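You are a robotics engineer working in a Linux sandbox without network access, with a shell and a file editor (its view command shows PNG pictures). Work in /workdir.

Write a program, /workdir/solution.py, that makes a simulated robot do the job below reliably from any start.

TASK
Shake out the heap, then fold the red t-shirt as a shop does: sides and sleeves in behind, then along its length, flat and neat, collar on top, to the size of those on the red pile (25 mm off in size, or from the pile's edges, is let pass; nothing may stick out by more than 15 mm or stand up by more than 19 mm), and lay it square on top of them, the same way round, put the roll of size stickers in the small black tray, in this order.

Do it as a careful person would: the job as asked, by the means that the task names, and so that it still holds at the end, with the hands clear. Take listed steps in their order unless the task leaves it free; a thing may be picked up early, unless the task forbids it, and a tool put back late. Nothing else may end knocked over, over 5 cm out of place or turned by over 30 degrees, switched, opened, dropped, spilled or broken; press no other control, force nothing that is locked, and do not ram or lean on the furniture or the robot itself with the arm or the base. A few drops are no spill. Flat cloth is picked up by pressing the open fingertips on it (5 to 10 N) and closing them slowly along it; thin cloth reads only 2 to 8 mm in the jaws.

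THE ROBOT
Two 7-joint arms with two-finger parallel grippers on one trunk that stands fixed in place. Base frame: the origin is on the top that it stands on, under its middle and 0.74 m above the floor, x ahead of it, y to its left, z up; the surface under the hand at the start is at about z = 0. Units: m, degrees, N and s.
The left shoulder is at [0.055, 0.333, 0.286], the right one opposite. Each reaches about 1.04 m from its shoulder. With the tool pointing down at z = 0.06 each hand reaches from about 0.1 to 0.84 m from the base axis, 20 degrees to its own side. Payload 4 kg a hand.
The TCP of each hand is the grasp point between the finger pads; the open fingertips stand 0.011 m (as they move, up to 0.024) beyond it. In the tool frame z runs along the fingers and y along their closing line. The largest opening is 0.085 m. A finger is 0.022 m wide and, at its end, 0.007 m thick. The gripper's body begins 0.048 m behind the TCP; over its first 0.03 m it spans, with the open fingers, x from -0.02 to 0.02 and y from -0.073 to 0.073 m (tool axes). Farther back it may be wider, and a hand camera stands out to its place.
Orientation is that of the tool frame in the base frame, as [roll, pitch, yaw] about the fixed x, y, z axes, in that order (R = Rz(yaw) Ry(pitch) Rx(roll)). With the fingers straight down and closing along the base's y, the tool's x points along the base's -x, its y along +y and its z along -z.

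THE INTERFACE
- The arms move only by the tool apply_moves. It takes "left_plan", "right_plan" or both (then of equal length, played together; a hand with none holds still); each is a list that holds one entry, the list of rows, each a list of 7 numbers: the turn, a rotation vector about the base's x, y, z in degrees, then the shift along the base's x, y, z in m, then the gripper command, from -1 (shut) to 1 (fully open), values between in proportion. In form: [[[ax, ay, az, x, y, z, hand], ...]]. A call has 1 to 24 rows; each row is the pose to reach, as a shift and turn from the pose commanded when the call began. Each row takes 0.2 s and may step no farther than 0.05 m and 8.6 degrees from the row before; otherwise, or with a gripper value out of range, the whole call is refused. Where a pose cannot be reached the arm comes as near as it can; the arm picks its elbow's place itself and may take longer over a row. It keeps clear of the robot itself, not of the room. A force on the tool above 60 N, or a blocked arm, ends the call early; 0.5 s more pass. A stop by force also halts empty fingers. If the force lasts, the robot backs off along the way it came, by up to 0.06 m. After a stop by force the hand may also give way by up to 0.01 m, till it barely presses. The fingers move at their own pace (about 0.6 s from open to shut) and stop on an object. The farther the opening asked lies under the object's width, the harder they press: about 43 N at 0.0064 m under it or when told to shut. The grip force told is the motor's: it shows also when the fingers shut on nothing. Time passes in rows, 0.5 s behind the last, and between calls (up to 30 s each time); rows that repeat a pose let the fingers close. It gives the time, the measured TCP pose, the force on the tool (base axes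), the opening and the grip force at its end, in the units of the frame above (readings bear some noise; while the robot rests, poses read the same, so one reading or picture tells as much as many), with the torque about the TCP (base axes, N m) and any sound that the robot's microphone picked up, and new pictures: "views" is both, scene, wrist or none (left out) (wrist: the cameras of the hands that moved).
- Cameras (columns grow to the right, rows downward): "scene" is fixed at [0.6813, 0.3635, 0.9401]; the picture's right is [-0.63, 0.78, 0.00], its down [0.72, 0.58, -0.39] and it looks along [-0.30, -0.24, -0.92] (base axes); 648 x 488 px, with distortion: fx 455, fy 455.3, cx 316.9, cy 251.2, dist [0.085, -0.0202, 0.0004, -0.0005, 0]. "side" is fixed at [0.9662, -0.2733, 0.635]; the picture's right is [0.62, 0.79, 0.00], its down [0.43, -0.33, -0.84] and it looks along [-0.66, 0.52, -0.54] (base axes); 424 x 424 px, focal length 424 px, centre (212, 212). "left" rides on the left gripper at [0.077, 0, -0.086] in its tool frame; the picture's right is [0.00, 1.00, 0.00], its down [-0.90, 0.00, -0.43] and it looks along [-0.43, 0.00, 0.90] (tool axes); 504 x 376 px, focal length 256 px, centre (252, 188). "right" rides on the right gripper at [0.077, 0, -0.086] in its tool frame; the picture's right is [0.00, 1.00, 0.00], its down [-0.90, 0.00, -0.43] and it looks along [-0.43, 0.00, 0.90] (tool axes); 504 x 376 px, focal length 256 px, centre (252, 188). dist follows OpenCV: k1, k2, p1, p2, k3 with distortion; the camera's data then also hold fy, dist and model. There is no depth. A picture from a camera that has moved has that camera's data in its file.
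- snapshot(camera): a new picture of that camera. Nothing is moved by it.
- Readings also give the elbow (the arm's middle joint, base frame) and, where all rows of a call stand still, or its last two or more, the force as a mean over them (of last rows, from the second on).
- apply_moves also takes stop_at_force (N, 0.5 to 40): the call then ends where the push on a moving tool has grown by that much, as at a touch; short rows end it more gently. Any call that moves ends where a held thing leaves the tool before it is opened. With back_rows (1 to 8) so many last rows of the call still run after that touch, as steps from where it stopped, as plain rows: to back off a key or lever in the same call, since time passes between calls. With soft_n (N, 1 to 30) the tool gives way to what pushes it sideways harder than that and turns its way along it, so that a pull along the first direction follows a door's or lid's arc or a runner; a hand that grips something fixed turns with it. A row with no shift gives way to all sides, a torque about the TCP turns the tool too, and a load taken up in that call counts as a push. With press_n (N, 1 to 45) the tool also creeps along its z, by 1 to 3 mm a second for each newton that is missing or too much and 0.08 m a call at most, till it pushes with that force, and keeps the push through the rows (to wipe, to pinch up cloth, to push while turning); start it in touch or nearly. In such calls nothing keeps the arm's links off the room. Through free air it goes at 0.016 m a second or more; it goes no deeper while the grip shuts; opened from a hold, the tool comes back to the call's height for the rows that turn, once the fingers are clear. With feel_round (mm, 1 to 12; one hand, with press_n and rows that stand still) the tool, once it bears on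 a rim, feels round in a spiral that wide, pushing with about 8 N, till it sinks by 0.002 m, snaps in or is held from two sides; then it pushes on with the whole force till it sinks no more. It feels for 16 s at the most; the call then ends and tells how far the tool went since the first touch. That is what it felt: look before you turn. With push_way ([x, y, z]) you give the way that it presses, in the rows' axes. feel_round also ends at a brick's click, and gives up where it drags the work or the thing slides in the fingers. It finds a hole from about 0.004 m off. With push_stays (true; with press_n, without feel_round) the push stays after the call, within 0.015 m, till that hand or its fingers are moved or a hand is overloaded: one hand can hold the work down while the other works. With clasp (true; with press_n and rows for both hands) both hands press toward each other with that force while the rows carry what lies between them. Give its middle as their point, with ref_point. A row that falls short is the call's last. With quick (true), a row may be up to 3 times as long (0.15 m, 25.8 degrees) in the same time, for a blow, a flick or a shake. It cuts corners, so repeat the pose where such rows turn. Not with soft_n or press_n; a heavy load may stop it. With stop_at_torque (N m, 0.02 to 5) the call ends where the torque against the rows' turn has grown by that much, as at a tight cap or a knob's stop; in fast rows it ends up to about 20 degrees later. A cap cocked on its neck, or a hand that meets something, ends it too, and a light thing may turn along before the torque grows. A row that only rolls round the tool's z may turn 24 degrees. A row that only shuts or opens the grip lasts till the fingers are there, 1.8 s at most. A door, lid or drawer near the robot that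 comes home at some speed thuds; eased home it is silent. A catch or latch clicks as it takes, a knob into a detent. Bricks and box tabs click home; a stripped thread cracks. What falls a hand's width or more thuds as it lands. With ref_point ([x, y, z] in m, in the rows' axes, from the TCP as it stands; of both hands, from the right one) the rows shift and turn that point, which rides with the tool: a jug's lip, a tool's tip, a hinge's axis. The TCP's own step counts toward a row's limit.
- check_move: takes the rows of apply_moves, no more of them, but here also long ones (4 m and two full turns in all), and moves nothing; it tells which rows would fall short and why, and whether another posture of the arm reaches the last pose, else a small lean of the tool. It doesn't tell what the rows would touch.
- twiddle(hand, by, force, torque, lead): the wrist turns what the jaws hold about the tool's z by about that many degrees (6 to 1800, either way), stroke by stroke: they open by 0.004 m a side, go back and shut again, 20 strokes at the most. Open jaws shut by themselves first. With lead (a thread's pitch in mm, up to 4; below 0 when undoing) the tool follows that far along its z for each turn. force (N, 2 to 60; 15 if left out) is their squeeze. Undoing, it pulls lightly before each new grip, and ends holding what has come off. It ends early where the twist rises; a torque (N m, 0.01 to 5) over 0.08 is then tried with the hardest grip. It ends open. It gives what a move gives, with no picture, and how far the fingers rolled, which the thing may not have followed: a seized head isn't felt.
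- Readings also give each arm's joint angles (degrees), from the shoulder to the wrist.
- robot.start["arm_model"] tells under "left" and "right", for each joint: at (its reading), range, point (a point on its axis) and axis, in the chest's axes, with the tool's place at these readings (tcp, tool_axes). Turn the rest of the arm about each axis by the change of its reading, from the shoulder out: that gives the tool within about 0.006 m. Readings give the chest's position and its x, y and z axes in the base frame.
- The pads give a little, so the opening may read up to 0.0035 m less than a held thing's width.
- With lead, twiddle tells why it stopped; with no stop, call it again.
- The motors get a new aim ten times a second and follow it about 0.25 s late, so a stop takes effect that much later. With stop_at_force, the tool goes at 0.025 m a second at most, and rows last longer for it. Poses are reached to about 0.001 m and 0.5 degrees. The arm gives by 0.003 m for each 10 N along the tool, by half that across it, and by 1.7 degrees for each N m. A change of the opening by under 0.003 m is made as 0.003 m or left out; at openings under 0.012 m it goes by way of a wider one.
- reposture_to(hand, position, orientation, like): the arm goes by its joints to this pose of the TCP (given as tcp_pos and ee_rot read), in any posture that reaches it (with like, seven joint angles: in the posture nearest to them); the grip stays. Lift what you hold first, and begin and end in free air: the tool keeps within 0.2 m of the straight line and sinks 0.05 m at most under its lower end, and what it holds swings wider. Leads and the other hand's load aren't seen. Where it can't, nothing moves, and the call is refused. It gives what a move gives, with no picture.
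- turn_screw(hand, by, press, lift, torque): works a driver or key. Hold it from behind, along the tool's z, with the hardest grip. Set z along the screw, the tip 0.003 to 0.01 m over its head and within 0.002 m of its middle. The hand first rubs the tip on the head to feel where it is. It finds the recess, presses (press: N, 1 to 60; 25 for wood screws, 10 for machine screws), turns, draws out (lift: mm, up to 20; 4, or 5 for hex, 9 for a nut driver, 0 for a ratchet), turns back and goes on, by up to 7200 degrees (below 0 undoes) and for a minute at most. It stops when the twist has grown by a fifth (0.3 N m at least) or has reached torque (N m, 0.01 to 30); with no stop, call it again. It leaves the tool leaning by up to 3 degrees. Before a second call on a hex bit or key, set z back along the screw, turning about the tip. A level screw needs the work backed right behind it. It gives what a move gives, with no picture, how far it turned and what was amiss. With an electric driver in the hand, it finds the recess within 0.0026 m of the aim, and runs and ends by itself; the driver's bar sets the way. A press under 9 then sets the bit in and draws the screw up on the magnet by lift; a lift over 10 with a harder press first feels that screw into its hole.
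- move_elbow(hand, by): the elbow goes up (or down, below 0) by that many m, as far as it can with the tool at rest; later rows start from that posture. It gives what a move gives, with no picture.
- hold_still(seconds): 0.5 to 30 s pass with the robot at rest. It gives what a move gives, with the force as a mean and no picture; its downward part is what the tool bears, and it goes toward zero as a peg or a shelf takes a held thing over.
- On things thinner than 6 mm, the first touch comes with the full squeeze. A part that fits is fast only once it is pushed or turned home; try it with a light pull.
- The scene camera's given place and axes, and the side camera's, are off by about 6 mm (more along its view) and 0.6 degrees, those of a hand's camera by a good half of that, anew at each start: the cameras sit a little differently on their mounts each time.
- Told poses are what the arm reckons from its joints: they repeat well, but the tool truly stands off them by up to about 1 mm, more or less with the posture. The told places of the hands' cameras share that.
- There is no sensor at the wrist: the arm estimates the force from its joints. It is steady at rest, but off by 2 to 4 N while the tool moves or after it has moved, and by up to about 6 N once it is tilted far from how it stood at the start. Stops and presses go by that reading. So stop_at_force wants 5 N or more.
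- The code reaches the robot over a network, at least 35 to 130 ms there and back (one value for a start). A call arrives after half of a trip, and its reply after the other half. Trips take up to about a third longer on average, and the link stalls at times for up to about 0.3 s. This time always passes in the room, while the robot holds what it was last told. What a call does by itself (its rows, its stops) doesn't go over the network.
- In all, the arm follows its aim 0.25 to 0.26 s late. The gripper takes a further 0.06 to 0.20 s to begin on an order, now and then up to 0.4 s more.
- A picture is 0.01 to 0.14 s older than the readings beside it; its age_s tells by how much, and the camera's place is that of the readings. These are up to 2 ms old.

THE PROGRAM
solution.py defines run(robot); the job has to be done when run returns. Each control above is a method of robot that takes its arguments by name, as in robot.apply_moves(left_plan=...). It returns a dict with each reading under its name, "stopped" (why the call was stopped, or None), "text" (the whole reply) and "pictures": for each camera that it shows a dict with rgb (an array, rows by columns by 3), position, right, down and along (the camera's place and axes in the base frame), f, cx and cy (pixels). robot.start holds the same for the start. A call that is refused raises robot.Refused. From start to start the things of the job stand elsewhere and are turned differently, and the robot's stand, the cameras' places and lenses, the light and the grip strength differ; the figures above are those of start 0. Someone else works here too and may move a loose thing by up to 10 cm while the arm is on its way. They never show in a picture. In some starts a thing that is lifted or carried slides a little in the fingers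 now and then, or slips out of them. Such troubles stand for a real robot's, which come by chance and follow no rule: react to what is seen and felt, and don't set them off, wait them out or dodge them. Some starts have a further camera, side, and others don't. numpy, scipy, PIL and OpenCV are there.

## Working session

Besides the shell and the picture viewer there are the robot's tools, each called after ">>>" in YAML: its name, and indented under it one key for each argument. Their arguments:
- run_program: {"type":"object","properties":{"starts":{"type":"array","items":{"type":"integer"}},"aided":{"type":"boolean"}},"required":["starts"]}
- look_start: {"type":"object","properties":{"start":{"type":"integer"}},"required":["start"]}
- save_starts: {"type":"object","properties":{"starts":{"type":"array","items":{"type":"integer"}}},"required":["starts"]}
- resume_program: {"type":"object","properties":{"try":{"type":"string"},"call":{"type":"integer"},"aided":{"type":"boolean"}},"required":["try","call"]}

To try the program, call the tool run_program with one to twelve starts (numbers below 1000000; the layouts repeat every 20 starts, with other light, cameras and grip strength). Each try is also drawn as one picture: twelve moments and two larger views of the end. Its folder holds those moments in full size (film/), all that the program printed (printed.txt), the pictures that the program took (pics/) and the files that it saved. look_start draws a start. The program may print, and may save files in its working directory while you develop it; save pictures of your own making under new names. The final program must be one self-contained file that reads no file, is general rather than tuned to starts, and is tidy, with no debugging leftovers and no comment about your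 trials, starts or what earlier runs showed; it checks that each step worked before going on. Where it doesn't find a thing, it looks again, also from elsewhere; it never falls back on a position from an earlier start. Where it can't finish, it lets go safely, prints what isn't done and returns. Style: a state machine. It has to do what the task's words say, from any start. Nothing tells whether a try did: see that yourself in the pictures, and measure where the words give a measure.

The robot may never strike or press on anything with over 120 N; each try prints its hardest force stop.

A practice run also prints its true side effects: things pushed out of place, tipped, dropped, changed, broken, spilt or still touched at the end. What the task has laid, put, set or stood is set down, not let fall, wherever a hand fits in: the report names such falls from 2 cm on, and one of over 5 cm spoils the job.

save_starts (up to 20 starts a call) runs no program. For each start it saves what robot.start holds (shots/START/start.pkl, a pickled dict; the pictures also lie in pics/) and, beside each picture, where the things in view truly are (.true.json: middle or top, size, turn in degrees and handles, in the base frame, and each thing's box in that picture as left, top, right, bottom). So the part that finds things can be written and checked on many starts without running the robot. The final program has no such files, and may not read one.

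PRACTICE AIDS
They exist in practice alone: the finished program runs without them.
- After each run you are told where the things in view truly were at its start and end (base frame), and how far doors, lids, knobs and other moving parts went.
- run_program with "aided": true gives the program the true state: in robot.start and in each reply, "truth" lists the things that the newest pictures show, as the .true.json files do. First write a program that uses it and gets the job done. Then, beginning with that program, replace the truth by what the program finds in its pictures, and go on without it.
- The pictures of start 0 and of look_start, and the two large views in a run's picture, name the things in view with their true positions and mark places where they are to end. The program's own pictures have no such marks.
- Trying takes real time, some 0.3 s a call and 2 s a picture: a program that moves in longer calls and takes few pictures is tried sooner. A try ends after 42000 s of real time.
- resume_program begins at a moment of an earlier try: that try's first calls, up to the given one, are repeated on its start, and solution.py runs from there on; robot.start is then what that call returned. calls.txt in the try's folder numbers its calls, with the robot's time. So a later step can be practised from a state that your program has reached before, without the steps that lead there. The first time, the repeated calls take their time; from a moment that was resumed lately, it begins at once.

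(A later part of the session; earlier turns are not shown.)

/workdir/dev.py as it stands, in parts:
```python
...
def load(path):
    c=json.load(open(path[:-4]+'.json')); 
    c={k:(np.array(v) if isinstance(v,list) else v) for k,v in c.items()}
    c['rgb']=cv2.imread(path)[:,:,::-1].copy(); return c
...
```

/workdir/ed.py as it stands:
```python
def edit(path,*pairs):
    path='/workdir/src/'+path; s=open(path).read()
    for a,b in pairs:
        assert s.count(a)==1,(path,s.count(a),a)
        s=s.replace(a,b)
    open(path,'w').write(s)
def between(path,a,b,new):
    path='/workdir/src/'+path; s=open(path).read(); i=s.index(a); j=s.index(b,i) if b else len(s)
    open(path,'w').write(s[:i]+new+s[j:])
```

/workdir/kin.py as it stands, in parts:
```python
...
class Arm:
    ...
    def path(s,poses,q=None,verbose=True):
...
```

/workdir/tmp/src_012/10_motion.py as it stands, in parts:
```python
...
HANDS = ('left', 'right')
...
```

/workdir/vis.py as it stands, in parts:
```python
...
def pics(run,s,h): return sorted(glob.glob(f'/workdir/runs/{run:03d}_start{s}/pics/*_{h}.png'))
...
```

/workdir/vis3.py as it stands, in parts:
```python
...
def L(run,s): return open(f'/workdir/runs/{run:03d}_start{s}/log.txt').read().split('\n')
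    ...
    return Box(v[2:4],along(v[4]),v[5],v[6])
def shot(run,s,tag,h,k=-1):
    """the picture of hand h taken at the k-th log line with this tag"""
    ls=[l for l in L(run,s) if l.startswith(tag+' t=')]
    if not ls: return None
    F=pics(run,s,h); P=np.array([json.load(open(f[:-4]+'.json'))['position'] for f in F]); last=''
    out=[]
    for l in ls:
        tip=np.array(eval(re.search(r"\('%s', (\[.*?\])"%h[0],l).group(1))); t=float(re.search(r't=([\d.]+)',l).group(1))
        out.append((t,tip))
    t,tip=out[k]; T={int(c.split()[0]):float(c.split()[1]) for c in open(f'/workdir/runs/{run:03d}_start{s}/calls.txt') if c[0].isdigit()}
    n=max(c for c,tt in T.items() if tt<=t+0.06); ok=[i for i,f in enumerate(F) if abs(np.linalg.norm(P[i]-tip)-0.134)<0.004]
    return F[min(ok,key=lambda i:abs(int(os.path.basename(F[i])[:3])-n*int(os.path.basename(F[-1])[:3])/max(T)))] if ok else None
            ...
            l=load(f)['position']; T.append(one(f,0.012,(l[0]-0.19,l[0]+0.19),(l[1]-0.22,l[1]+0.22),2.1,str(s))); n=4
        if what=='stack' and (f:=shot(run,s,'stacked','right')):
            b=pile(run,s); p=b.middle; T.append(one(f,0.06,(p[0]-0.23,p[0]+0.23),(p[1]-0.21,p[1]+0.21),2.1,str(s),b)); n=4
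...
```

```bash
cd /workdir; cat src/80_stack.py; tail -30 runs/012_start4/log.txt | cut -c1-220; ls runs/012_start4/pics | grep png | tr '\n' ' '; tail -5 runs/012_start4/calls.txt; wc -l runs/012_start4/calls.txt
```

```text
    # ---- onto the pile

    def see_packet(self):
        """Measure the folded shirt on the table with the left camera, and the pile anew with the right one."""
        left, right = self.look(left=[self.lifted('left'), peer('left', self.packet.middle, 0.55, 180)],
                                right=[self.lifted('right'), peer('right', self.pile.middle, 0.585, -270)], hide_pile=False)
        pile = find_pile(right)
        log('pile again', pile and (self.pile.local(pile.middle), heading(pile.way) - heading(self.pile.way), pile.length, pile.width))
        if pile is not None and np.linalg.norm(pile.middle - self.pile.middle) > 0.006:
            self.pile = pile
        cloth = Cloth([self.without_pile(left)], self.bench(), 0.01)
        found = find_print(cloth.plan)
        if found is None:
            raise Trouble('the front of the folded shirt is not on top', 'start_over')
        packet = self.packet.fitted(cloth.mask, cloth.seen) or Box(found[0] - 0.075 * found[1], found[1], 0.35, 0.28).fitted(cloth.mask, cloth.seen)
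        if packet is None:
            raise Trouble('the outline of the folded shirt is not seen')
        log('packet', packet.middle, heading(packet.way), packet.length, packet.width, 'sun', packet.local(found[0]), heading(found[1]), 'stray', cloth.strays(packet), 'ink', cloth.ink())
        for axis in (0, 1): log('   edge', axis, *[packet.edge(cloth.mask, cloth.seen, axis, sign, span=0.9)[::3, 1] for sign in (-1, 1)])
        if max(abs(packet.length - self.pile.length), abs(packet.width - self.pile.width), cloth.strays(packet)) > 0.033:
            raise Trouble('the folded shirt is not neat or not of the right size', 'start_over')
        self.packet = packet
        return cloth

    def stack(self):
        """Lift the folded shirt by its sides near the collar, all layers together, and draw it onto the pile from the far side."""
        cloth = self.see_packet()
        packet, pile, half = self.packet, self.pile, self.packet.length / 2
        show(self.arms, 'folded')
        down = max(2 * packet.length - HEM[0] + VARIANT.get('behind', 0.034), 0.055) - half
        inward = {h: -SIDE[h] * normal(packet.way) for h in HANDS}
        edges = {h: packet.edge(cloth.mask, cloth.seen, 1, SIDE[h]) for h in HANDS}
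        edges = {h: packet.at(down, SIDE[h] * np.interp(down + np.linspace(0, 0.03, 4), *e.T).max()) for h, e in edges.items()}
        tilt = np.interp(edges['right'][1], [0.24, 0.32], [13, 6])   # far to the left, the right wrist would meet the left arm
        self.take_edges(edges, inward, VARIANT.get('bite', 0.039), tilt, 0.0055, {'left': 90, 'right': -270}, {'right': (0.0, 8.0)})
        held = {h: packet.local(self.arms.tip(h)[:2]) + [0, SIDE[h] * VARIANT.get('spread', 0.013)] for h in HANDS}
        states = {h: self.arms.state(h) for h in HANDS}
        down = np.mean([held[h][0] for h in HANDS])
        hang, turn = half - down, wrap(heading(pile.way) - heading(packet.way), 90)

        def station(middle, z, share):
            """The hands with the line between them at middle, turned by a share of the whole turn."""
            frame, ways = Box(middle, along(heading(packet.way) + share * turn), 0, 0), {}
            for hand in HANDS:
                p, lean = frame.at(held[hand][0] - down, held[hand][1]), states[hand][4:6]
                lean = np.linalg.norm(lean) * along(heading(lean) + share * turn)
                lean[0] = min(lean[0], np.degrees((p[0] - 0.235) / WRIST_TO_TIP) + 30 * (1 - share))
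                ways[hand] = to(above(p, z), min(states[hand][3] + share * turn, 280), lean=lean)
            return ways

        begin, end = packet.at(down, 0), pile.at(down - 0.003, 0.003)
        start, top = begin + hang * packet.way, PILE_TOP + hang + 0.035
        first = pile.at(half + VARIANT.get('beyond', 0.035), VARIANT.get('aside', 0.015))
        log('stack', held, turn, first, end)
        self.lift([station(begin + 0.04 * packet.way, 0.06, 0), station(start, hang + 0.02, 0)], 0.24)
        show(self.arms, 'peeled')
        self.carry_on([station(start, top, 0)] + [station(start + u * (first - start), top, u) for u in np.linspace(0.2, 1, 5)], 0.2)
        show(self.arms, 'over the pile')
        self.carry([station(first, top - 0.045, 1), station(end + 0.085 * pile.way, PILE_TOP + 0.075, 1),
                    station(end + 0.025 * pile.way, PILE_TOP + 0.028, 1), station(end, PILE_TOP + 0.016, 1)], 0.2)
        show(self.arms, 'on the pile')
        if self.arms.tip('right')[2] > PILE_TOP + 0.06:
            raise Trouble('the cloth has slipped from the fingers', 'start_over')
        self.let_go({h: SIDE[h] * normal(pile.way) for h in HANDS}, 0.04)
        show(self.arms, 'let go')
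        self.stacked = True
        return 'inspect'

    def inspect(self):
        """See that the shirt lies square on the pile, with its print showing."""
        self.move({h: self.lifted(h, 0.25) for h in HANDS}, FAST)
        self.stand_aside('left')
        view, = self.look(right=peer('right', self.pile.middle, 0.585, -270), hide_pile=False)
        show(self.arms, 'stacked')
        shirt, cloth = find_pile(view, PILE_TOP + 0.02), Cloth([view], GRID_X > 0.125, PILE_TOP + 0.02)
        log('result', shirt and (self.pile.local(shirt.middle), heading(shirt.way) - heading(self.pile.way), shirt.length, shirt.width), 'stray', cloth.strays(self.pile), 'ink', cloth.ink())
        if shirt is None or cloth.ink() < PRINT_AREA * 0.8 or cloth.strays(self.pile) > 0.035 or shirt.way @ self.pile.way < 0.99:
            raise Trouble('the shirt does not lie square on the pile', 'take_off')
        del self.undone['shirt']
        self.stand_aside('right')
        return 'return_tray'

    def take_off(self):
        """Take the shirt from the pile again."""
        place = self.pile.at(-0.04, 0.0)
        yaw, lean = stance('right', above(place, PILE_TOP), heading(self.pile.way) + 90)
        self.move({'right': to(above(place, 0.2), yaw, 0.05, lean)}, FAST)
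        self.pinch({'right': (place, yaw, lean)}, 0.05, PILE_TOP + 0.025, force=6)
        self.stacked = False
        return 'start_over'
   edge 1 [0.096, 0.135, 0.138, 0.137, 0.138, 0.137, 0.141, 0.142, 0.144] [0.131, 0.132, 0.133, 0.137, 0.138, 0.139, 0.138, 0.139, 0.14]
folded t=268.2 real=9223 ('l', [0.267, 0.05, 0.426], [0.1, 0.0, 0.4], 0.0852, -32) ('r', [0.341, -0.411, 0.461], [-0.3, -1.2, 0.5], 0.0852, -1) 
     [[0.254, 0.217, 0.002], [0.329, 0.181, 0.014], [0.28, 0.076, 0.005], [0.374, 0.08, 0.014]] neck [0.306, 0.226, 0.002] top 0.041 open 0.26
edge grips ('left', [0.434, 0.184], 92, [-13.0, -0.0]) ('right', [0.186, 0.176], -263, [12.0, 9.0]) 0.055
pinched t=277.8 real=9486 ('l', [0.408, 0.184, 0.007], [2.6, 2.1, 6.0], 0.0068, -40) ('r', [0.212, 0.18, 0.009], [-4.0, -0.2, 8.0], 0.0076, 11) 
     [[0.253, 0.221, 0.002], [0.329, 0.182, 0.013], [0.28, 0.077, 0.005], [0.373, 0.081, 0.014]] neck [0.307, 0.229, 0.002] top 0.041 open 0.25
stack {'left': array([-0.11263376,  0.10857945]), 'right': array([-0.11572503, -0.11378696])} 93.061 [0.548, -0.43] [0.223, -0.471]
peeled t=281.1 real=9701 ('l', [0.429, -0.105, 0.307], [1.7, 1.5, 2.3], 0.0064, -42) ('r', [0.21, -0.111, 0.306], [0.6, -0.5, -0.4], 0.0072, 16) 
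     [[0.241, -0.065, 0.278], [0.346, -0.099, 0.285], [0.275, -0.136, 0.205], [0.363, -0.161, 0.198]] neck [0.316, -0.063, 0.3] top 0.334 open 0.1
over the pile t=286.3 real=9990 ('l', [0.541, -0.322, 0.364], [0.9, -0.1, -0.5], 0.006, -26) ('r', [0.557, -0.544, 0.364], [-0.5, 0.9, -0.4], 0.0068, 92) 
     [[0.507, -0.525, 0.33], [0.541, -0.408, 0.341], [0.577, -0.48, 0.256], [0.598, -0.397, 0.243]] neck [0.507, -0.439, 0.349] top 0.393 open 0.1
on the pile t=289.7 real=10185 ('l', [0.216, -0.363, 0.056], [1.7, 0.1, 1.5], 0.006, -25) ('r', [0.232, -0.585, 0.055], [1.5, -0.1, 1.6], 0.0068, 104) 
     [[0.231, -0.552, 0.04], [0.235, -0.448, 0.052], [0.349, -0.504, 0.046], [0.358, -0.43, 0.058]] neck [0.182, -0.478, 0.046] top 0.084 open 0.27
let go t=292.7 real=10286 ('l', [0.213, -0.337, 0.125], [1.3, -1.0, 1.4], 0.04, -27) ('r', [0.234, -0.611, 0.124], [-0.9, -0.6, 1.0], 0.04, 98) 
     [[0.231, -0.552, 0.041], [0.235, -0.449, 0.052], [0.348, -0.504, 0.045], [0.357, -0.43, 0.058]] neck [0.182, -0.482, 0.041] top 0.08 open 0.27
== inspect
stacked t=301.5 real=10316 ('l', [0.36, 0.454, 0.38], [0.7, 0.6, 2.1], 0.0852, 31) ('r', [0.341, -0.411, 0.461], [-1.2, -1.1, -0.4], 0.0848, 0) 
     [[0.231, -0.552, 0.041], [0.235, -0.449, 0.052], [0.348, -0.504, 0.045], [0.357, -0.43, 0.058]] neck [0.182, -0.482, 0.041] top 0.08 open 0.27
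result (array([ 0.00198549, -0.0088784 ]), -2.1951402132692865, np.float64(0.3422400000000003), np.float64(0.28600000000000037)) stray 0.022 ink 0.02
== return_tray
tray t=312.6 real=10361 ('l', [0.488, 0.453, 0.011], [0.3, -1.4, 2.3], 0.0028, 5) ('r', [0.36, -0.464, 0.379], [0.3, -0.5, -0.8], 0.0848, 12) 
     [[0.231, -0.552, 0.041], [0.235, -0.449, 0.052], [0.348, -0.504, 0.045], [0.357, -0.43, 0.058]] neck [0.182, -0.482, 0.041] top 0.08 open 0.27
tray back [0.002, 0.005]
== stow_roll
roll t=328.6 real=10431 ('l', [0.624, 0.446, 0.01], [1.5, 0.4, 1.7], 0.0504, 28) ('r', [0.36, -0.464, 0.379], [0.2, -1.3, 0.0], 0.0848, 12) 
     [[0.231, -0.552, 0.041], [0.235, -0.449, 0.052], [0.348, -0.504, 0.045], [0.357, -0.43, 0.058]] neck [0.182, -0.482, 0.041] top 0.08 open 0.27
roll grip 18.8
== check_roll
roll in tray [0.002, 0.004]
== leave
000_left.png 000_right.png 000_scene.png 000_side.png 005_left.png 005_right.png 006_left.png 006_right.png 009_left.png 011_left.png 012_left.png 019_left.png 026_left.png 026_right.png 028_left.png 028_right.png 029_left.png 029_right.png 033_right.png 043_left.png 045_left.png 057_right.png 060_right.png 072_left.png 083_left.png 083_right.png 093_left.png 093_right.png 094_left.png 094_right.png 107_left.png 107_right.png 121_left.png 121_right.png 125_left.png 125_right.png 139_right.png 141_left.png 147_left.png 148_left.png 150_left.png 155_left.png 118 331.6 s apply_moves
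119 332.6 s apply_moves
120 335.2 s apply_moves
121 337.0 s apply_moves
122 338.6 s apply_moves
122 runs/012_start4/calls.txt
```

```bash
cd /workdir; python - <<'E'
from ed import *
edit('vis3.py',("(f:=shot(run,s,'stacked','right')):","any(l.startswith('stacked') for l in L(run,s)) and (f:=pics(run,s,'right')[-1]):"))
E
python vis3.py 12 stack
```

```text
Traceback (most recent call last):
  File "<stdin>", line 2, in <module>
  File "/workdir/ed.py", line 2, in edit
    path='/workdir/src/'+path; s=open(path).read()
                                 ~~~~^^^^^^
FileNotFoundError: [Errno 2] No such file or directory: '/workdir/src/vis3.py'
```

View /workdir/tmp/a.png

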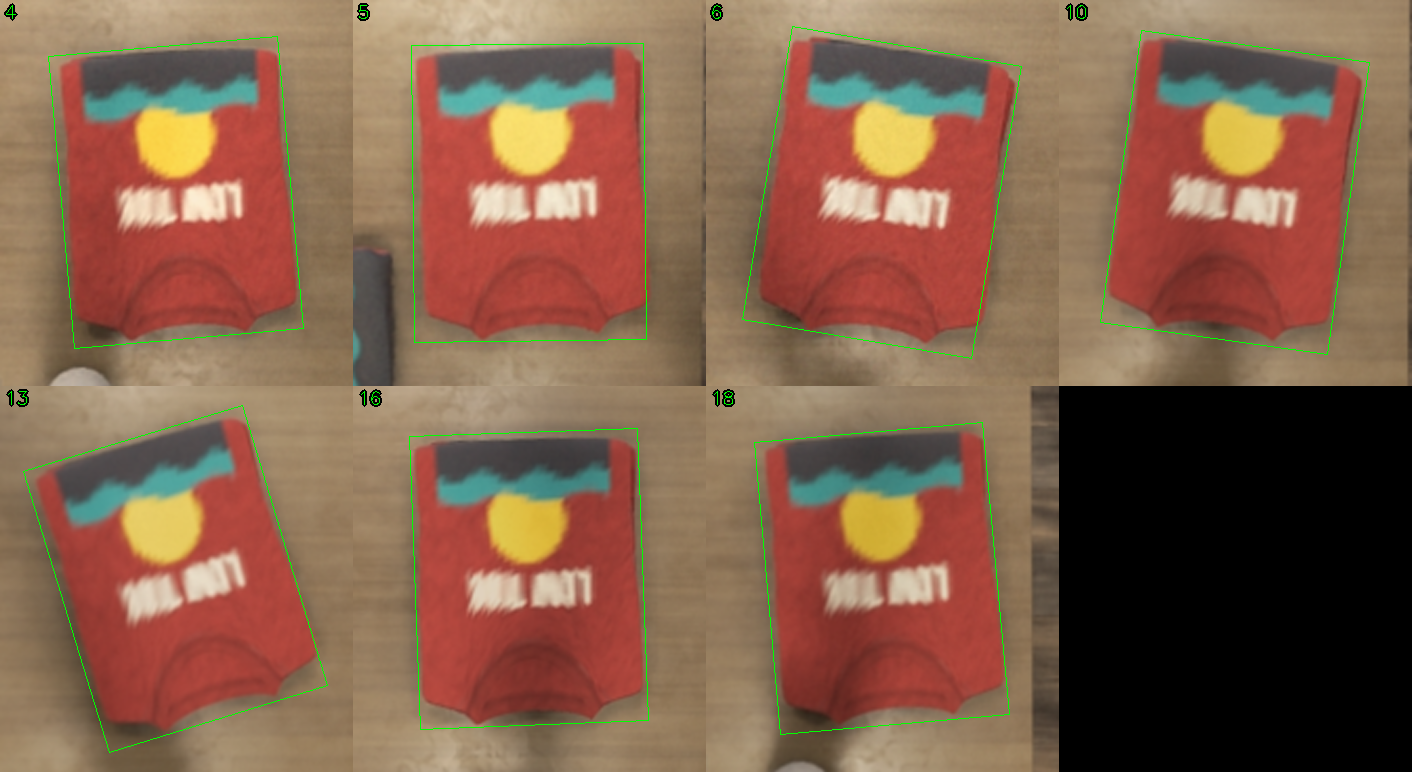

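```bash
cd /workdir; python - <<'E'
s=open('vis3.py').read()
s=s.replace("(f:=shot(run,s,'stacked','right')):","any(l.startswith('stacked') for l in L(run,s)) and (f:=pics(run,s,'right')[-1]):")
open('vis3.py','w').write(s)
E
python vis3.py 12 stack
```

```text
(no output)
```

View /workdir/tmp/a.png

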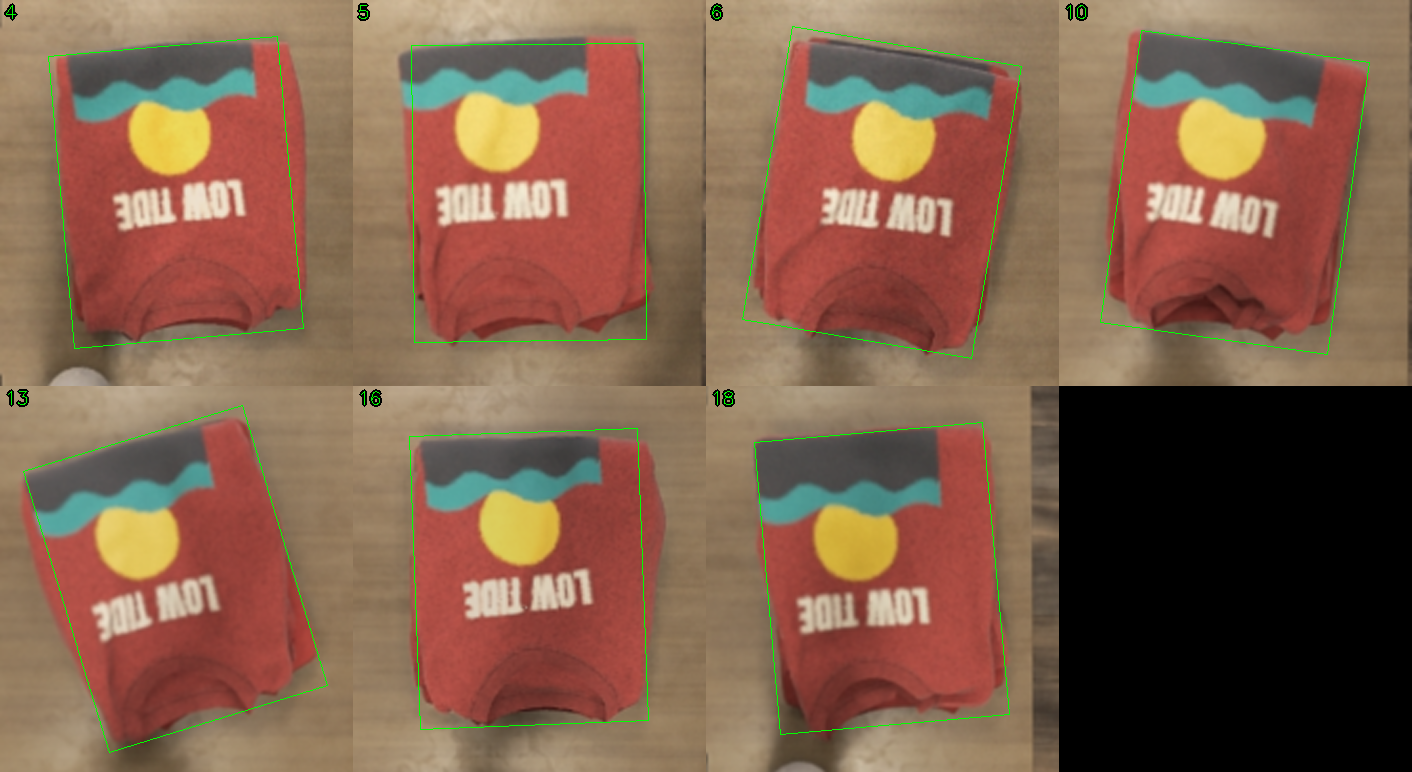

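```bash
cd /workdir; cat src/70_fold.py; python vis3.py 12 near 4 5 6 10 13 15 16 18
```

```text
    # ---- folding the sides in

    def near_line(self):
        """Where the side nearest to the robot is to be folded."""
        return float(np.clip(self.table_edge - 0.53, 0.225, 0.26))

    def turn_over(self):
        """Lift by shoulder and hem, so that the sleeve drops behind, and draw the shirt onto its front."""
        near, span = 0.37, 0.618
        side = self.pile.corners()[np.argsort(-self.pile.corners()[:, 1])[:2]]
        side = side[np.argsort(side[:, 0])]
        y = np.interp([self.near_line() + 0.06, self.near_line() + 0.24], side[:, 0], side[:, 1]).max()
        y += np.clip((self.basket[1] - y - HEM[0]) / 2.5, 0.015, 0.035) + SHOULDER_GRIP

        def station(x, z, slack=0.0, ahead=0.0):
            return {'left': to([x - ahead, y + span - slack / 2, z + 0.08], 90), 'right': to([x, y + slack / 2, z], self.shoulder_yaw)}

        right, left = self.arms.tip('right'), self.arms.tip('left')
        inward = 0.02 * unit(above(left - right, 0))
        self.lift([{'left': to(above(left - inward, 0.22)), 'right': to(above(right + inward, 0.2))},
                   station(self.table_edge - 0.15, 0.58, 0.03), station(self.table_edge - 0.1, 0.6)], 0.35, 'left', 'take_shoulder')
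        show(self.arms, 'tent')
        if VARIANT.pop('again', 0): raise Trouble('test', 'start_over')
        far = self.table_edge + 0.04
        self.carry_on([station(far - 0.1, 0.53), station(far - 0.14, 0.6), station(far, 0.57)], 0.5)
        self.carry_on([station(far, self.table_edge - near - 0.02), station(near + 0.08, 0.05, ahead=0.02),
                       station(near + 0.03, 0.014, ahead=0.02), station(near, 0.008, ahead=0.02)], 0.24)
        show(self.arms, 'on its front')
        self.move({'left': [to([near + 0.02, y + span, 0.07]), to([near + VARIANT.get('corner', 0.04), y + span, 0.016])]}, 0.15)
        self.let_go(['left'])
        self.frame = Box([near + self.half_width() - 0.01, y - SHOULDER_GRIP], [0, 1], 0, 0)
        return 'fold_near'

    def fold_near(self):
        """Take the hem where it is folded, let the near side hang straight, and lay the fold down taut."""
        frame, outward = self.frame, normal(self.frame.way)
        view, = self.look(left=[self.lifted('left'), peer('left', frame.at(0.6, -0.02), 0.52, 180)])
        cloth = Cloth([view], self.bench())
        end = Box(frame.at(HEM[0] - 0.1, 0.0), frame.way, 0.2, 2 * self.half_width())
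        side, hem = end.edge(cloth.mask, cloth.seen, 1, 1, 0.08), end.edge(cloth.mask, cloth.seen, 0, 1, 0.06)
        show(self.arms, 'corner over')
        if min(len(side), len(hem)) < 8 or cloth.shows_print():
            raise Trouble('the shirt does not lie on its front', 'start_over')
        if VARIANT.get('stop') == 'near': return 'done'
        corner = end.at(np.median(hem[-8:, 1]) - VARIANT.get('fromhem', 0.022), np.median(side[-6:, 1]))
        log('hem fold', corner, side[::4, 1], hem[::4, 1], 'far', cloth.tip(frame.way - outward))
        self.take_edges({'left': corner}, {'left': -outward}, VARIANT.get('hemdepth', 0.04), VARIANT.get('hemtilt', 9), 0.003, {'left': 90})
        near, (left, right) = self.near_line(), (self.arms.tip(h) for h in HANDS)
        span, hang = np.linalg.norm(left - right) + VARIANT.get('taut', 0.022), right[0] + 0.29

        def station(x, z):
            return {'left': to([x, right[1] + span, z], 90), 'right': to([x, right[1], z])}

        self.lift([station(right[0] + 0.08, 0.09), station(hang, 0.3)], 0.3, 'right')
        self.carry_on([station(hang - 0.01, 0.27), station(hang, 0.31)] * 2, 0.4)
        show(self.arms, 'hung')
        self.carry_on([station(near + 0.075, 0.05), station(near + 0.025, 0.014), station(near, 0.008)], 0.2)
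        show(self.arms, 'laid again')
        self.let_go({h: outward for h in HANDS})
        show(self.arms, 'let go')
        self.frame = Box([near + self.half_width() - 0.01, frame.middle[1]], frame.way, 0, 0)
        return 'fold_far'

    def see_shirt(self, across=-0.08):
        """Look at the whole length of the shirt."""
        ways = {h: [self.lifted(h), to(above(self.frame.at(0.35 + 0.24 * SIDE[h], across), 0.42), 270 * SIDE[h], WIDE)] for h in HANDS}
        return Cloth(self.look(**ways), self.bench())

    def pull_sleeve_in(self, over):
        """Draw the far sleeve, which hangs over the table's edge by so much, onto the table."""
        across = CUFF_TOP[1] - over - 0.025
        place = self.frame.at(np.interp(across, [SEAM[1], CUFF_TOP[1]], [SEAM[0], CUFF_TOP[0]]) + 0.04, -across)
        yaw, lean = stance('right', above(place, 0.003), heading(self.frame.way))
        self.move({'right': to(above(place, 0.2), yaw, 0.03, lean)}, FAST)
        self.pinch({'right': (place, yaw, lean)}, 0.03)
        pull = (over + 0.025) * normal(self.frame.way)
        self.move({'right': [to(above(place + 0.4 * pull, 0.03)), to(above(place + pull, 0.016))]}, 0.15)
        self.let_go(['right'])

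    def take_far_side(self, cloth, way, cuff):
        """Look at the far corners of hem and cuff from close by and pinch them. Gives the tip of the cuff."""
        inward = normal(way)
        corner = cloth.tip(way - inward, self.frame.at(HEM[0], -HEM[1]), 0.07)
        tip = cloth.tip(-inward - 0.3 * way, cuff, 0.18)
        if corner is None or tip is None:
            raise Trouble('the far corners are not seen')
        aim = {'left': (corner - 0.02 * way, heading(inward), 90), 'right': (tip, heading(way), None)}
        aim = {h: (p, *stance(h, above(p, 0.003), closing, usual)) for h, (p, closing, usual) in aim.items()}
        left, right = (Cloth([view], self.bench()) for view in self.look(**{h: to(above(p, 0.15), yaw, WIDE, lean) for h, (p, yaw, lean) in aim.items()}))
        side = Box(corner - 0.05 * way, way, 0.1, 0.0)
        edge, tip = side.edge(left.mask, left.seen, 1, -1, 0.03), right.tip(-inward - 0.3 * way, tip, 0.04)
        if tip is None or len(edge) < 8:
            raise Trouble('the far corners have moved')
        log('far grips', 'tip', tip, 'cuff', cuff, 'corner', corner, edge[::4, 1])
        self.take_edges({'left': side.at(0.032, -np.median(edge[-8:, 1]))}, {'left': inward}, VARIANT.get('fardepth', 0.032), VARIANT.get('fartilt', 10), 0.0027, {'left': 90})
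        for deeper in (0.0, 0.008):
            self.pinch({'right': (tip + 0.003 * way + (CUFF_GRIP + deeper) * inward, *aim['right'][1:])}, 0.03)
            if self.holds('right'):
                return tip
            self.let_go(['right'])
        self.let_go({'left': -inward})
        raise Trouble('the cuff cannot be pinched')

    def fold_far(self):
        """Fold the far side and its sleeve over onto the back, and smooth the cuff down."""
        cloth, half = self.see_shirt(), self.half_width()
        show(self.arms, 'near folded')
        shape = np.vstack([trace(NECK[:3], 1), trace(NECK + [SEAM, CUFF_TOP, CUFF_LOW, ARMPIT, HEM, (HEM[0], 0.0)], -1)])
        frame, miss = cloth.fit(shape, self.frame, 0.06, 10)
        edge = Box(frame.at(0.36, 0), frame.way, 0.7, 2 * half).edge(cloth.mask, cloth.seen, 1, 1, 0.09)
        log('far fit', frame.middle, heading(frame.way), miss, 'near edge', edge[::3, 1])
        if miss > 0.012 or len(edge) < 10:
            raise Trouble('the shirt does not lie flat', 'start_over')
        slope, offset = np.polyfit(edge[:, 0] + 0.36, edge[:, 1], 1)
        strip = Box(frame.at(0, offset - half), along(heading(frame.way) + np.degrees(slope)), 0, 0)
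        self.frame, inward = frame, normal(strip.way)
        cuff = frame.at(CUFF_TOP[0], -CUFF_TOP[1])
        over = cuff[0] - self.table_edge
        if over > 0.004:
            if cloth.tip(-inward)[0] > self.table_edge - 0.015:
                self.pull_sleeve_in(over)
                cloth = self.see_shirt()
            show(self.arms, 'pulled in')
        tip = self.take_far_side(cloth, strip.way, cuff)
        flat = {'left': self.arms.tip('left')[:2], 'right': (cuff if over > 0.004 else tip) + CUFF_GRIP * inward}
        stations = [{} for _ in ARCH]
        for hand, line, taken_up in (('left', half - VARIANT.get('taper', 0.01), 0.004), ('right', half, VARIANT.get('taken', 0.055))):
            down, across = strip.local(flat[hand])
            flap = -line - across - taken_up
            for station, (share, up) in zip(stations, ARCH):
                station[hand] = to(above(strip.at(down, share * flap - line), 0.018 + up * flap))
        self.lift(stations, 0.2)
        show(self.arms, 'far over')
        cuff = self.arms.tip('right')[:2]
        self.let_go({h: inward for h in HANDS})
        self.move({'right': [to(above(cuff + on * inward, z), gap=0.016, rows=2)
                             for on, z in ((-0.06, 0.053), (-0.06, 0.013), (0.035, 0.013), (0.05, 0.063))]}, 0.15)
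        show(self.arms, 'swept')
        self.frame = strip
        return 'fold_length'Traceback (most recent call last):
  File "/workdir/vis3.py", line 27, in <module>
    l,r=load(f)['position'],load(f.replace('left','right'))['position']; c=(l[1]+r[1])/2
                            ~~~~^^^^^^^^^^^^^^^^^^^^^^^^^^^
  File "/workdir/dev.py", line 3, in load
    c=json.load(open(path[:-4]+'.json'));
                ~~~~^^^^^^^^^^^^^^^^^^^
FileNotFoundError: [Errno 2] No such file or directory: '/workdir/runs/012_start4/pics/072_right.json'
```

View /workdir/tmp/a.png

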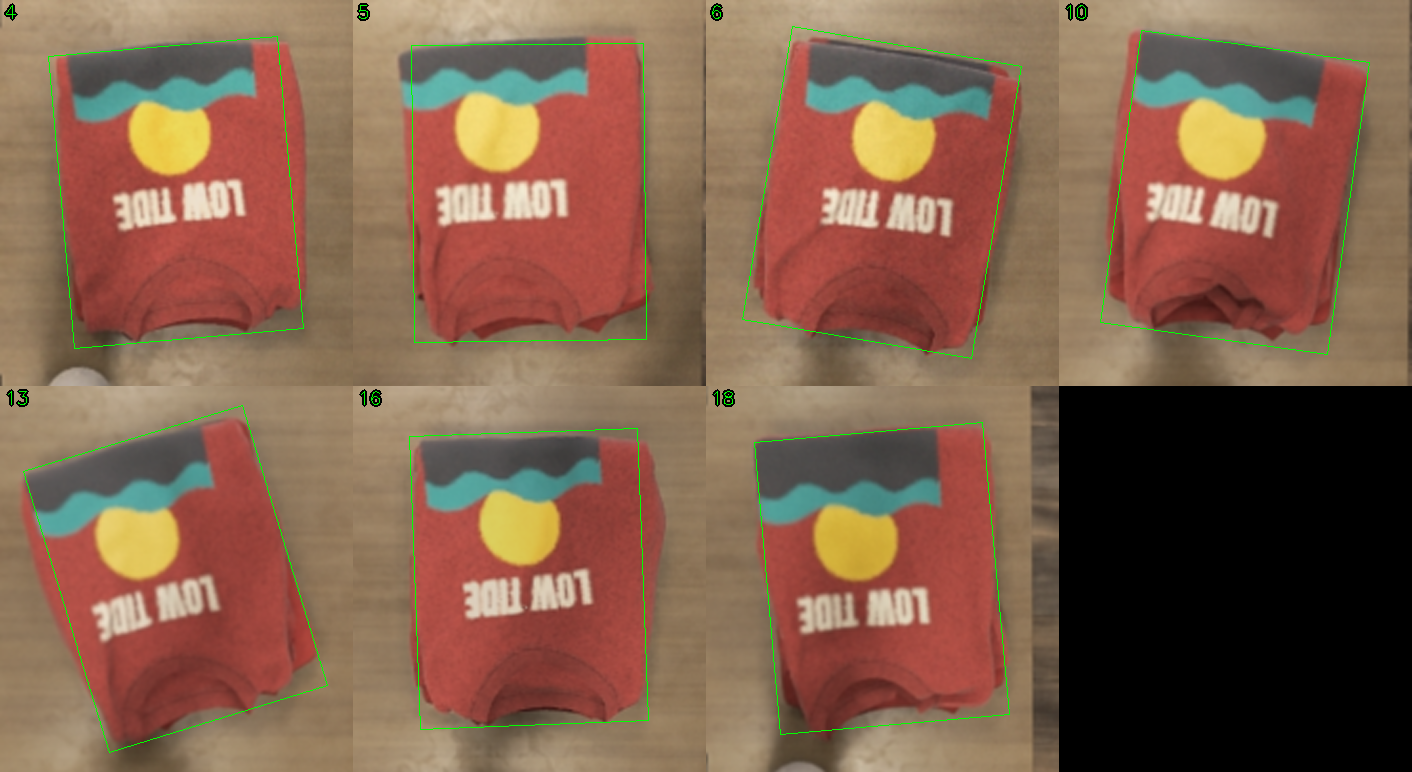

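```bash
cd /workdir; python - <<'E'
s=open('vis3.py').read()
a=s.index('def shot'); b=s.index('def one')
s=s[:a]+'''def shot(run,s,tag,h,k=0):
    """the pair of pictures taken at the k-th log line with this tag"""
    ls=[l for l in L(run,s) if l.startswith(tag+' t=')]
    if not ls: return None
    tips={g:np.array(eval(re.search(r"\\('%s', (\\[.*?\\])"%g[0],ls[k]).group(1))) for g in HANDS}
    for f in pics(run,s,'left'):
        if not os.path.exists(f.replace('left','right')): continue
        P={g:np.array(json.load(open(f.replace('left',g)[:-4]+'.json'))['position']) for g in HANDS}
        if all(abs(np.linalg.norm(P[g]-tips[g])-0.134)<0.004 for g in HANDS) and np.linalg.norm(P['left']-P['right'])<1.2 and int(os.path.basename(f)[:3])>40: return f
'''+s[b:]
open('vis3.py','w').write(s)
E
python vis3.py 12 near 4 5 6 10 13 15 16 18; for s in 4 5 6 10 13 15 16 18; do grep -E "^(far fit|packet)" runs/012_start$s/log.txt | head -1 | cut -c1-200;  grep -E "^(packet)" runs/012_start$s/log.txt | head -1 | cut -c1-200; done
```

```text
far fit [0.336, -0.302] 91.875 0.004 near edge [0.129, 0.128, 0.12, 0.118, 0.122, 0.126, 0.126, 0.127, 0.132]
packet [0.316, 0.068] -88.037 0.35 0.276 sun [0.067, 0.014] -84.804 stray 0.005 ink 0.021
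far fit [0.38, -0.05] 92.292 0.004 near edge [0.143, 0.138, 0.135, 0.135, 0.134, 0.129, 0.132, 0.129, 0.138]
packet [0.318, 0.137] -92.129 0.353 0.271 sun [0.067, 0.032] -88.024 stray 0.009 ink 0.02
far fit [0.358, -0.218] 89.375 0.004 near edge [0.134, 0.129, 0.125, 0.126, 0.124, 0.125, 0.121, 0.127, 0.135]
packet [0.369, 0.038] -89.925 0.345 0.271 sun [0.073, 0.006] -82.161 stray 0.001 ink 0.021
far fit [0.379, -0.209] 92.083 0.003 near edge [0.14, 0.135, 0.133, 0.13, 0.129, 0.128, 0.128, 0.13, 0.135]
packet [0.357, 0.038] -92.266 0.347 0.276 sun [0.059, 0.024] -90.115 stray 0.006 ink 0.022
far fit [0.357, -0.215] 91.042 0.004 near edge [0.13, 0.126, 0.122, 0.121, 0.119, 0.116, 0.119, 0.123, 0.127]
packet [0.323, 0.066] -89.449 0.347 0.259 sun [0.065, 0.021] -89.569 stray 0.005 ink 0.022
far fit [0.353, -0.272] 90.417 0.005 near edge [0.142, 0.135, 0.131, 0.133, 0.135, 0.137, 0.139, 0.143, 0.15]
far fit [0.373, -0.223] 89.583 0.003 near edge [0.13, 0.126, 0.126, 0.124, 0.132, 0.135, 0.138, 0.144, 0.152]
packet [0.385, 0.047] -90.112 0.343 0.274 sun [0.06, 0.013] -84.275 stray 0.006 ink 0.021
far fit [0.349, -0.263] 89.167 0.004 near edge [0.139, 0.136, 0.137, 0.138, 0.139, 0.142, 0.146, 0.149, 0.158]
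packet [0.294, 0.057] -85.985 0.358 0.266 sun [0.052, 0.032] -86.173 stray 0.005 ink 0.021
```

View /workdir/tmp/a.png

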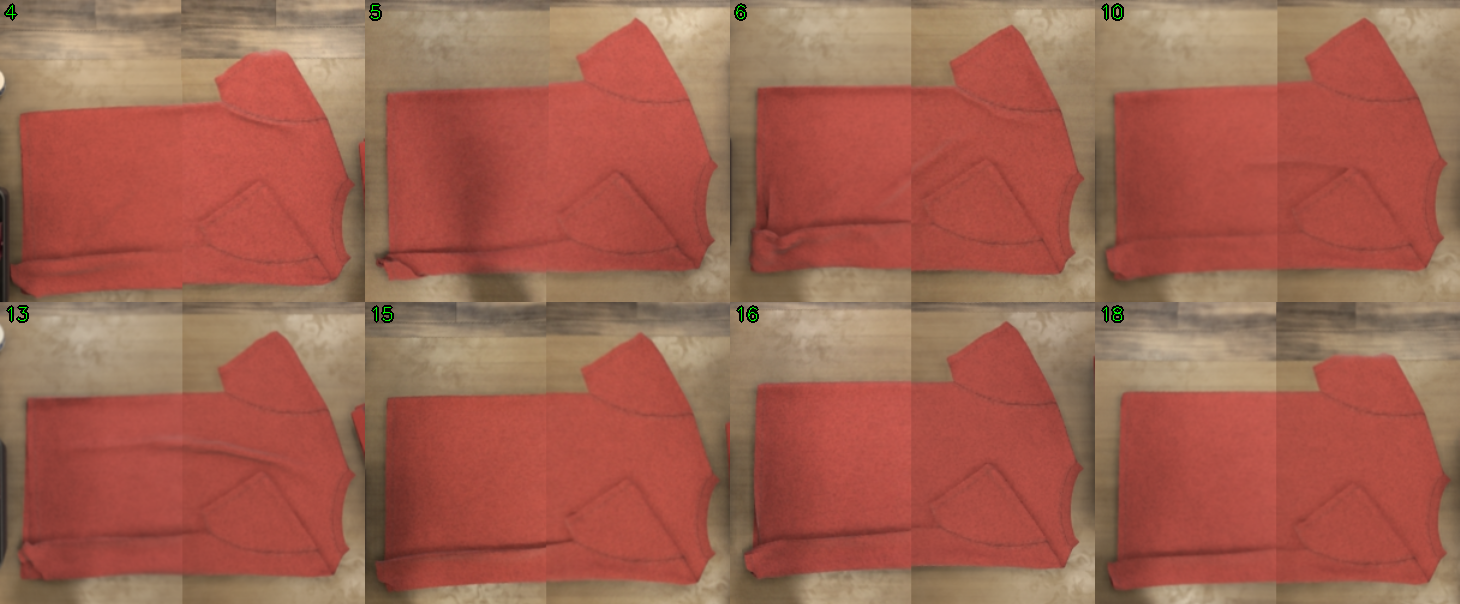

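```bash
cd /workdir; python vis3.py 12 strip 4 5 6 10 13 15 16 18; cp tmp/a.png tmp/b.png; python vis3.py 12 packet 4 5 6 10 13 16 18; cat src/75_length.py
```

```text
    # ---- folding along the length

    def fold_length(self):
        """Lift the collar end by the shoulders and turn it over onto the hem."""
        cloth = self.see_shirt(0.0)
        show(self.arms, 'sides in')
        strip = Box(self.frame.at(HEM[0] / 2, 0), self.frame.way, HEM[0], 2 * self.half_width()).fitted(cloth.mask, cloth.seen)
        if strip is None:
            raise Trouble('the folded sides are not seen')
        top = strip.edge(cloth.mask, cloth.seen, 0, -1, 0.06)
        near, far = (strip.edge(cloth.mask, cloth.seen, 1, sign, span=0.9) for sign in (1, -1))
        log('strip', strip.middle, heading(strip.way), strip.length, strip.width, 'top', top[::3, 1], 'near', near[::2, 1], 'far', far[::2, 1])
        if abs(strip.width - self.pile.width) > 0.04 or abs(strip.length - HEM[0]) > 0.05:
            raise Trouble('the sides are not folded in to the width of the pile', 'start_over')
        neck = strip.at(-strip.length / 2, (near[1:5, 1].mean() - far[1:5, 1].mean()) / 2)
        hem = self.hem = strip.at(strip.length / 2, (near[-4:, 1].max() - far[-4:, 1].max()) / 2)
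        frame, slant = Box(neck, unit(hem - neck), 0, 0), strip.way - normal(strip.way)
        corner = cloth.tip(slant)
        half = (near[1:5, 1].mean() + far[1:5, 1].mean()) / 2
        sides = {h: strip.local(neck)[1] - SIDE[h] * (half - VARIANT.get('shin', 0.024)) for h in HANDS}
        shoulders = {h: strip.at(-np.interp(sides[h], top[:, 0], top[:, 1]), sides[h]) for h in HANDS}
        tilt = np.clip(100 * (neck[1] + 0.26), 0, VARIANT.get('shtilt', 5))   # far to the right, a tilt would bring the wrists together
        self.take_edges(shoulders, {h: frame.way for h in HANDS}, VARIANT.get('shdepth', 0.038), tilt, 0.0028, leans=APART)
        held_at = {h: frame.local(self.arms.tip(h)[:2]) - [0, SIDE[h] * VARIANT.get('shspread', 0.003)] for h in HANDS}
        fold = self.pile.length + VARIANT.get('longer', 0.029)
        drag = min(frame.at(2 * fold, 0)[1] - 0.26, frame.at(fold, 0)[1] - self.pile_side() - 0.03)
        log('held at', held_at, 'fold', fold, 'drag', drag, 'neck', neck, 'hem', hem)

        def station(crease, share, z):
            """The hands at a share of the collar end's length from the crease: -1 as it lay, 1 turned over."""
            apart = np.clip(0.33 - share / 1.5, 0, 1)
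            return {h: to(above(crease.at(share * (fold - held_at[h][0]), held_at[h][1]), z), lean=apart * APART[h]) for h in HANDS}

        def carry(stations, back=None, **options):
            if not self.carry(stations, 0.2, **options):
                holding = [h for h in HANDS if self.holds(h)]
                self.move({h: back[h] for h in holding if back}, 0.2)
                self.let_go(HANDS)
                raise Trouble('the collar end has slipped from the fingers', 'draw_back')

        crease = Box(frame.at(fold - drag, 0), frame.way, 0, 0)
        begin, end = (station(Box(frame.at(fold - moved, 0), frame.way, 0, 0), -1, 0.07) for moved in (0, drag + 0.03))
        if VARIANT.get('slip'): self.carry([begin, station(Box(frame.at(fold - VARIANT.pop('slip'), 0), frame.way, 0, 0), -1, 0.07)], 0.2); self.move({'right': to(gap=0.02, rows=3)}); end = {h: to() for h in HANDS}; begin = end
        carry([begin, end])
        show(self.arms, 'dragged')
        carry([station(crease, -0.75, 0.13), station(crease, 0.0, 0.17), station(crease, 0.4, 0.14), {h: to() for h in HANDS}], end, views='wrist')
        moved = Cloth(self.views(['left']), self.bench(), 0.008).tip(slant, corner - drag * frame.way, 0.07)
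        log('hem corner', corner - drag * frame.way, moved)
        if moved is not None:
            hem = hem + moved - corner
            way = unit(hem - frame.at(-drag, 0))
            crease = Box(hem - (HEM[0] - fold) * way, way, 0, 0)
        carry([station(crease, 0.7, 0.09), station(crease, 1.0, 0.018)], end)
        show(self.arms, 'turned over')
        self.let_go({h: crease.way for h in HANDS}, 0.03)
        show(self.arms, 'let go')
        self.packet = Box(crease.at(fold / 2 - 0.008, 0), -crease.way, fold - 0.025, strip.width)
        return 'stack'

    def draw_back(self):
        """Tow the shirt by its hem back to where it lay with its sides folded in."""
        way = self.frame.way
        self.stand_aside('right')
        view, = self.look(left=[self.lifted('left'), peer('left', self.hem - 0.25 * way, 0.55, 180)])
        cloth = Cloth([view], self.bench())
        if len(cloth.rim) == 0:
            raise Trouble('the hem is not seen')
        end = cloth.rim[(cloth.rim - cloth.tip(way)) @ way > -0.07]
        across = end @ normal(way)
        middle = end[np.argmin(np.abs(across - (across.min() + across.max()) / 2))]
        log('draw back', middle, self.hem)
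        self.take_edges({'left': middle}, {'left': -way}, 0.036, 4, 0.002)
        home = self.hem + self.arms.tip('left')[:2] - middle
        self.move({'left': [self.lifted('left', 0.02), to(above(home, 0.02)), to(above(home, 0.01))]}, 0.15)
        self.let_go({'left': way})
        show(self.arms, 'drawn back')
        return 'fold_length'
```

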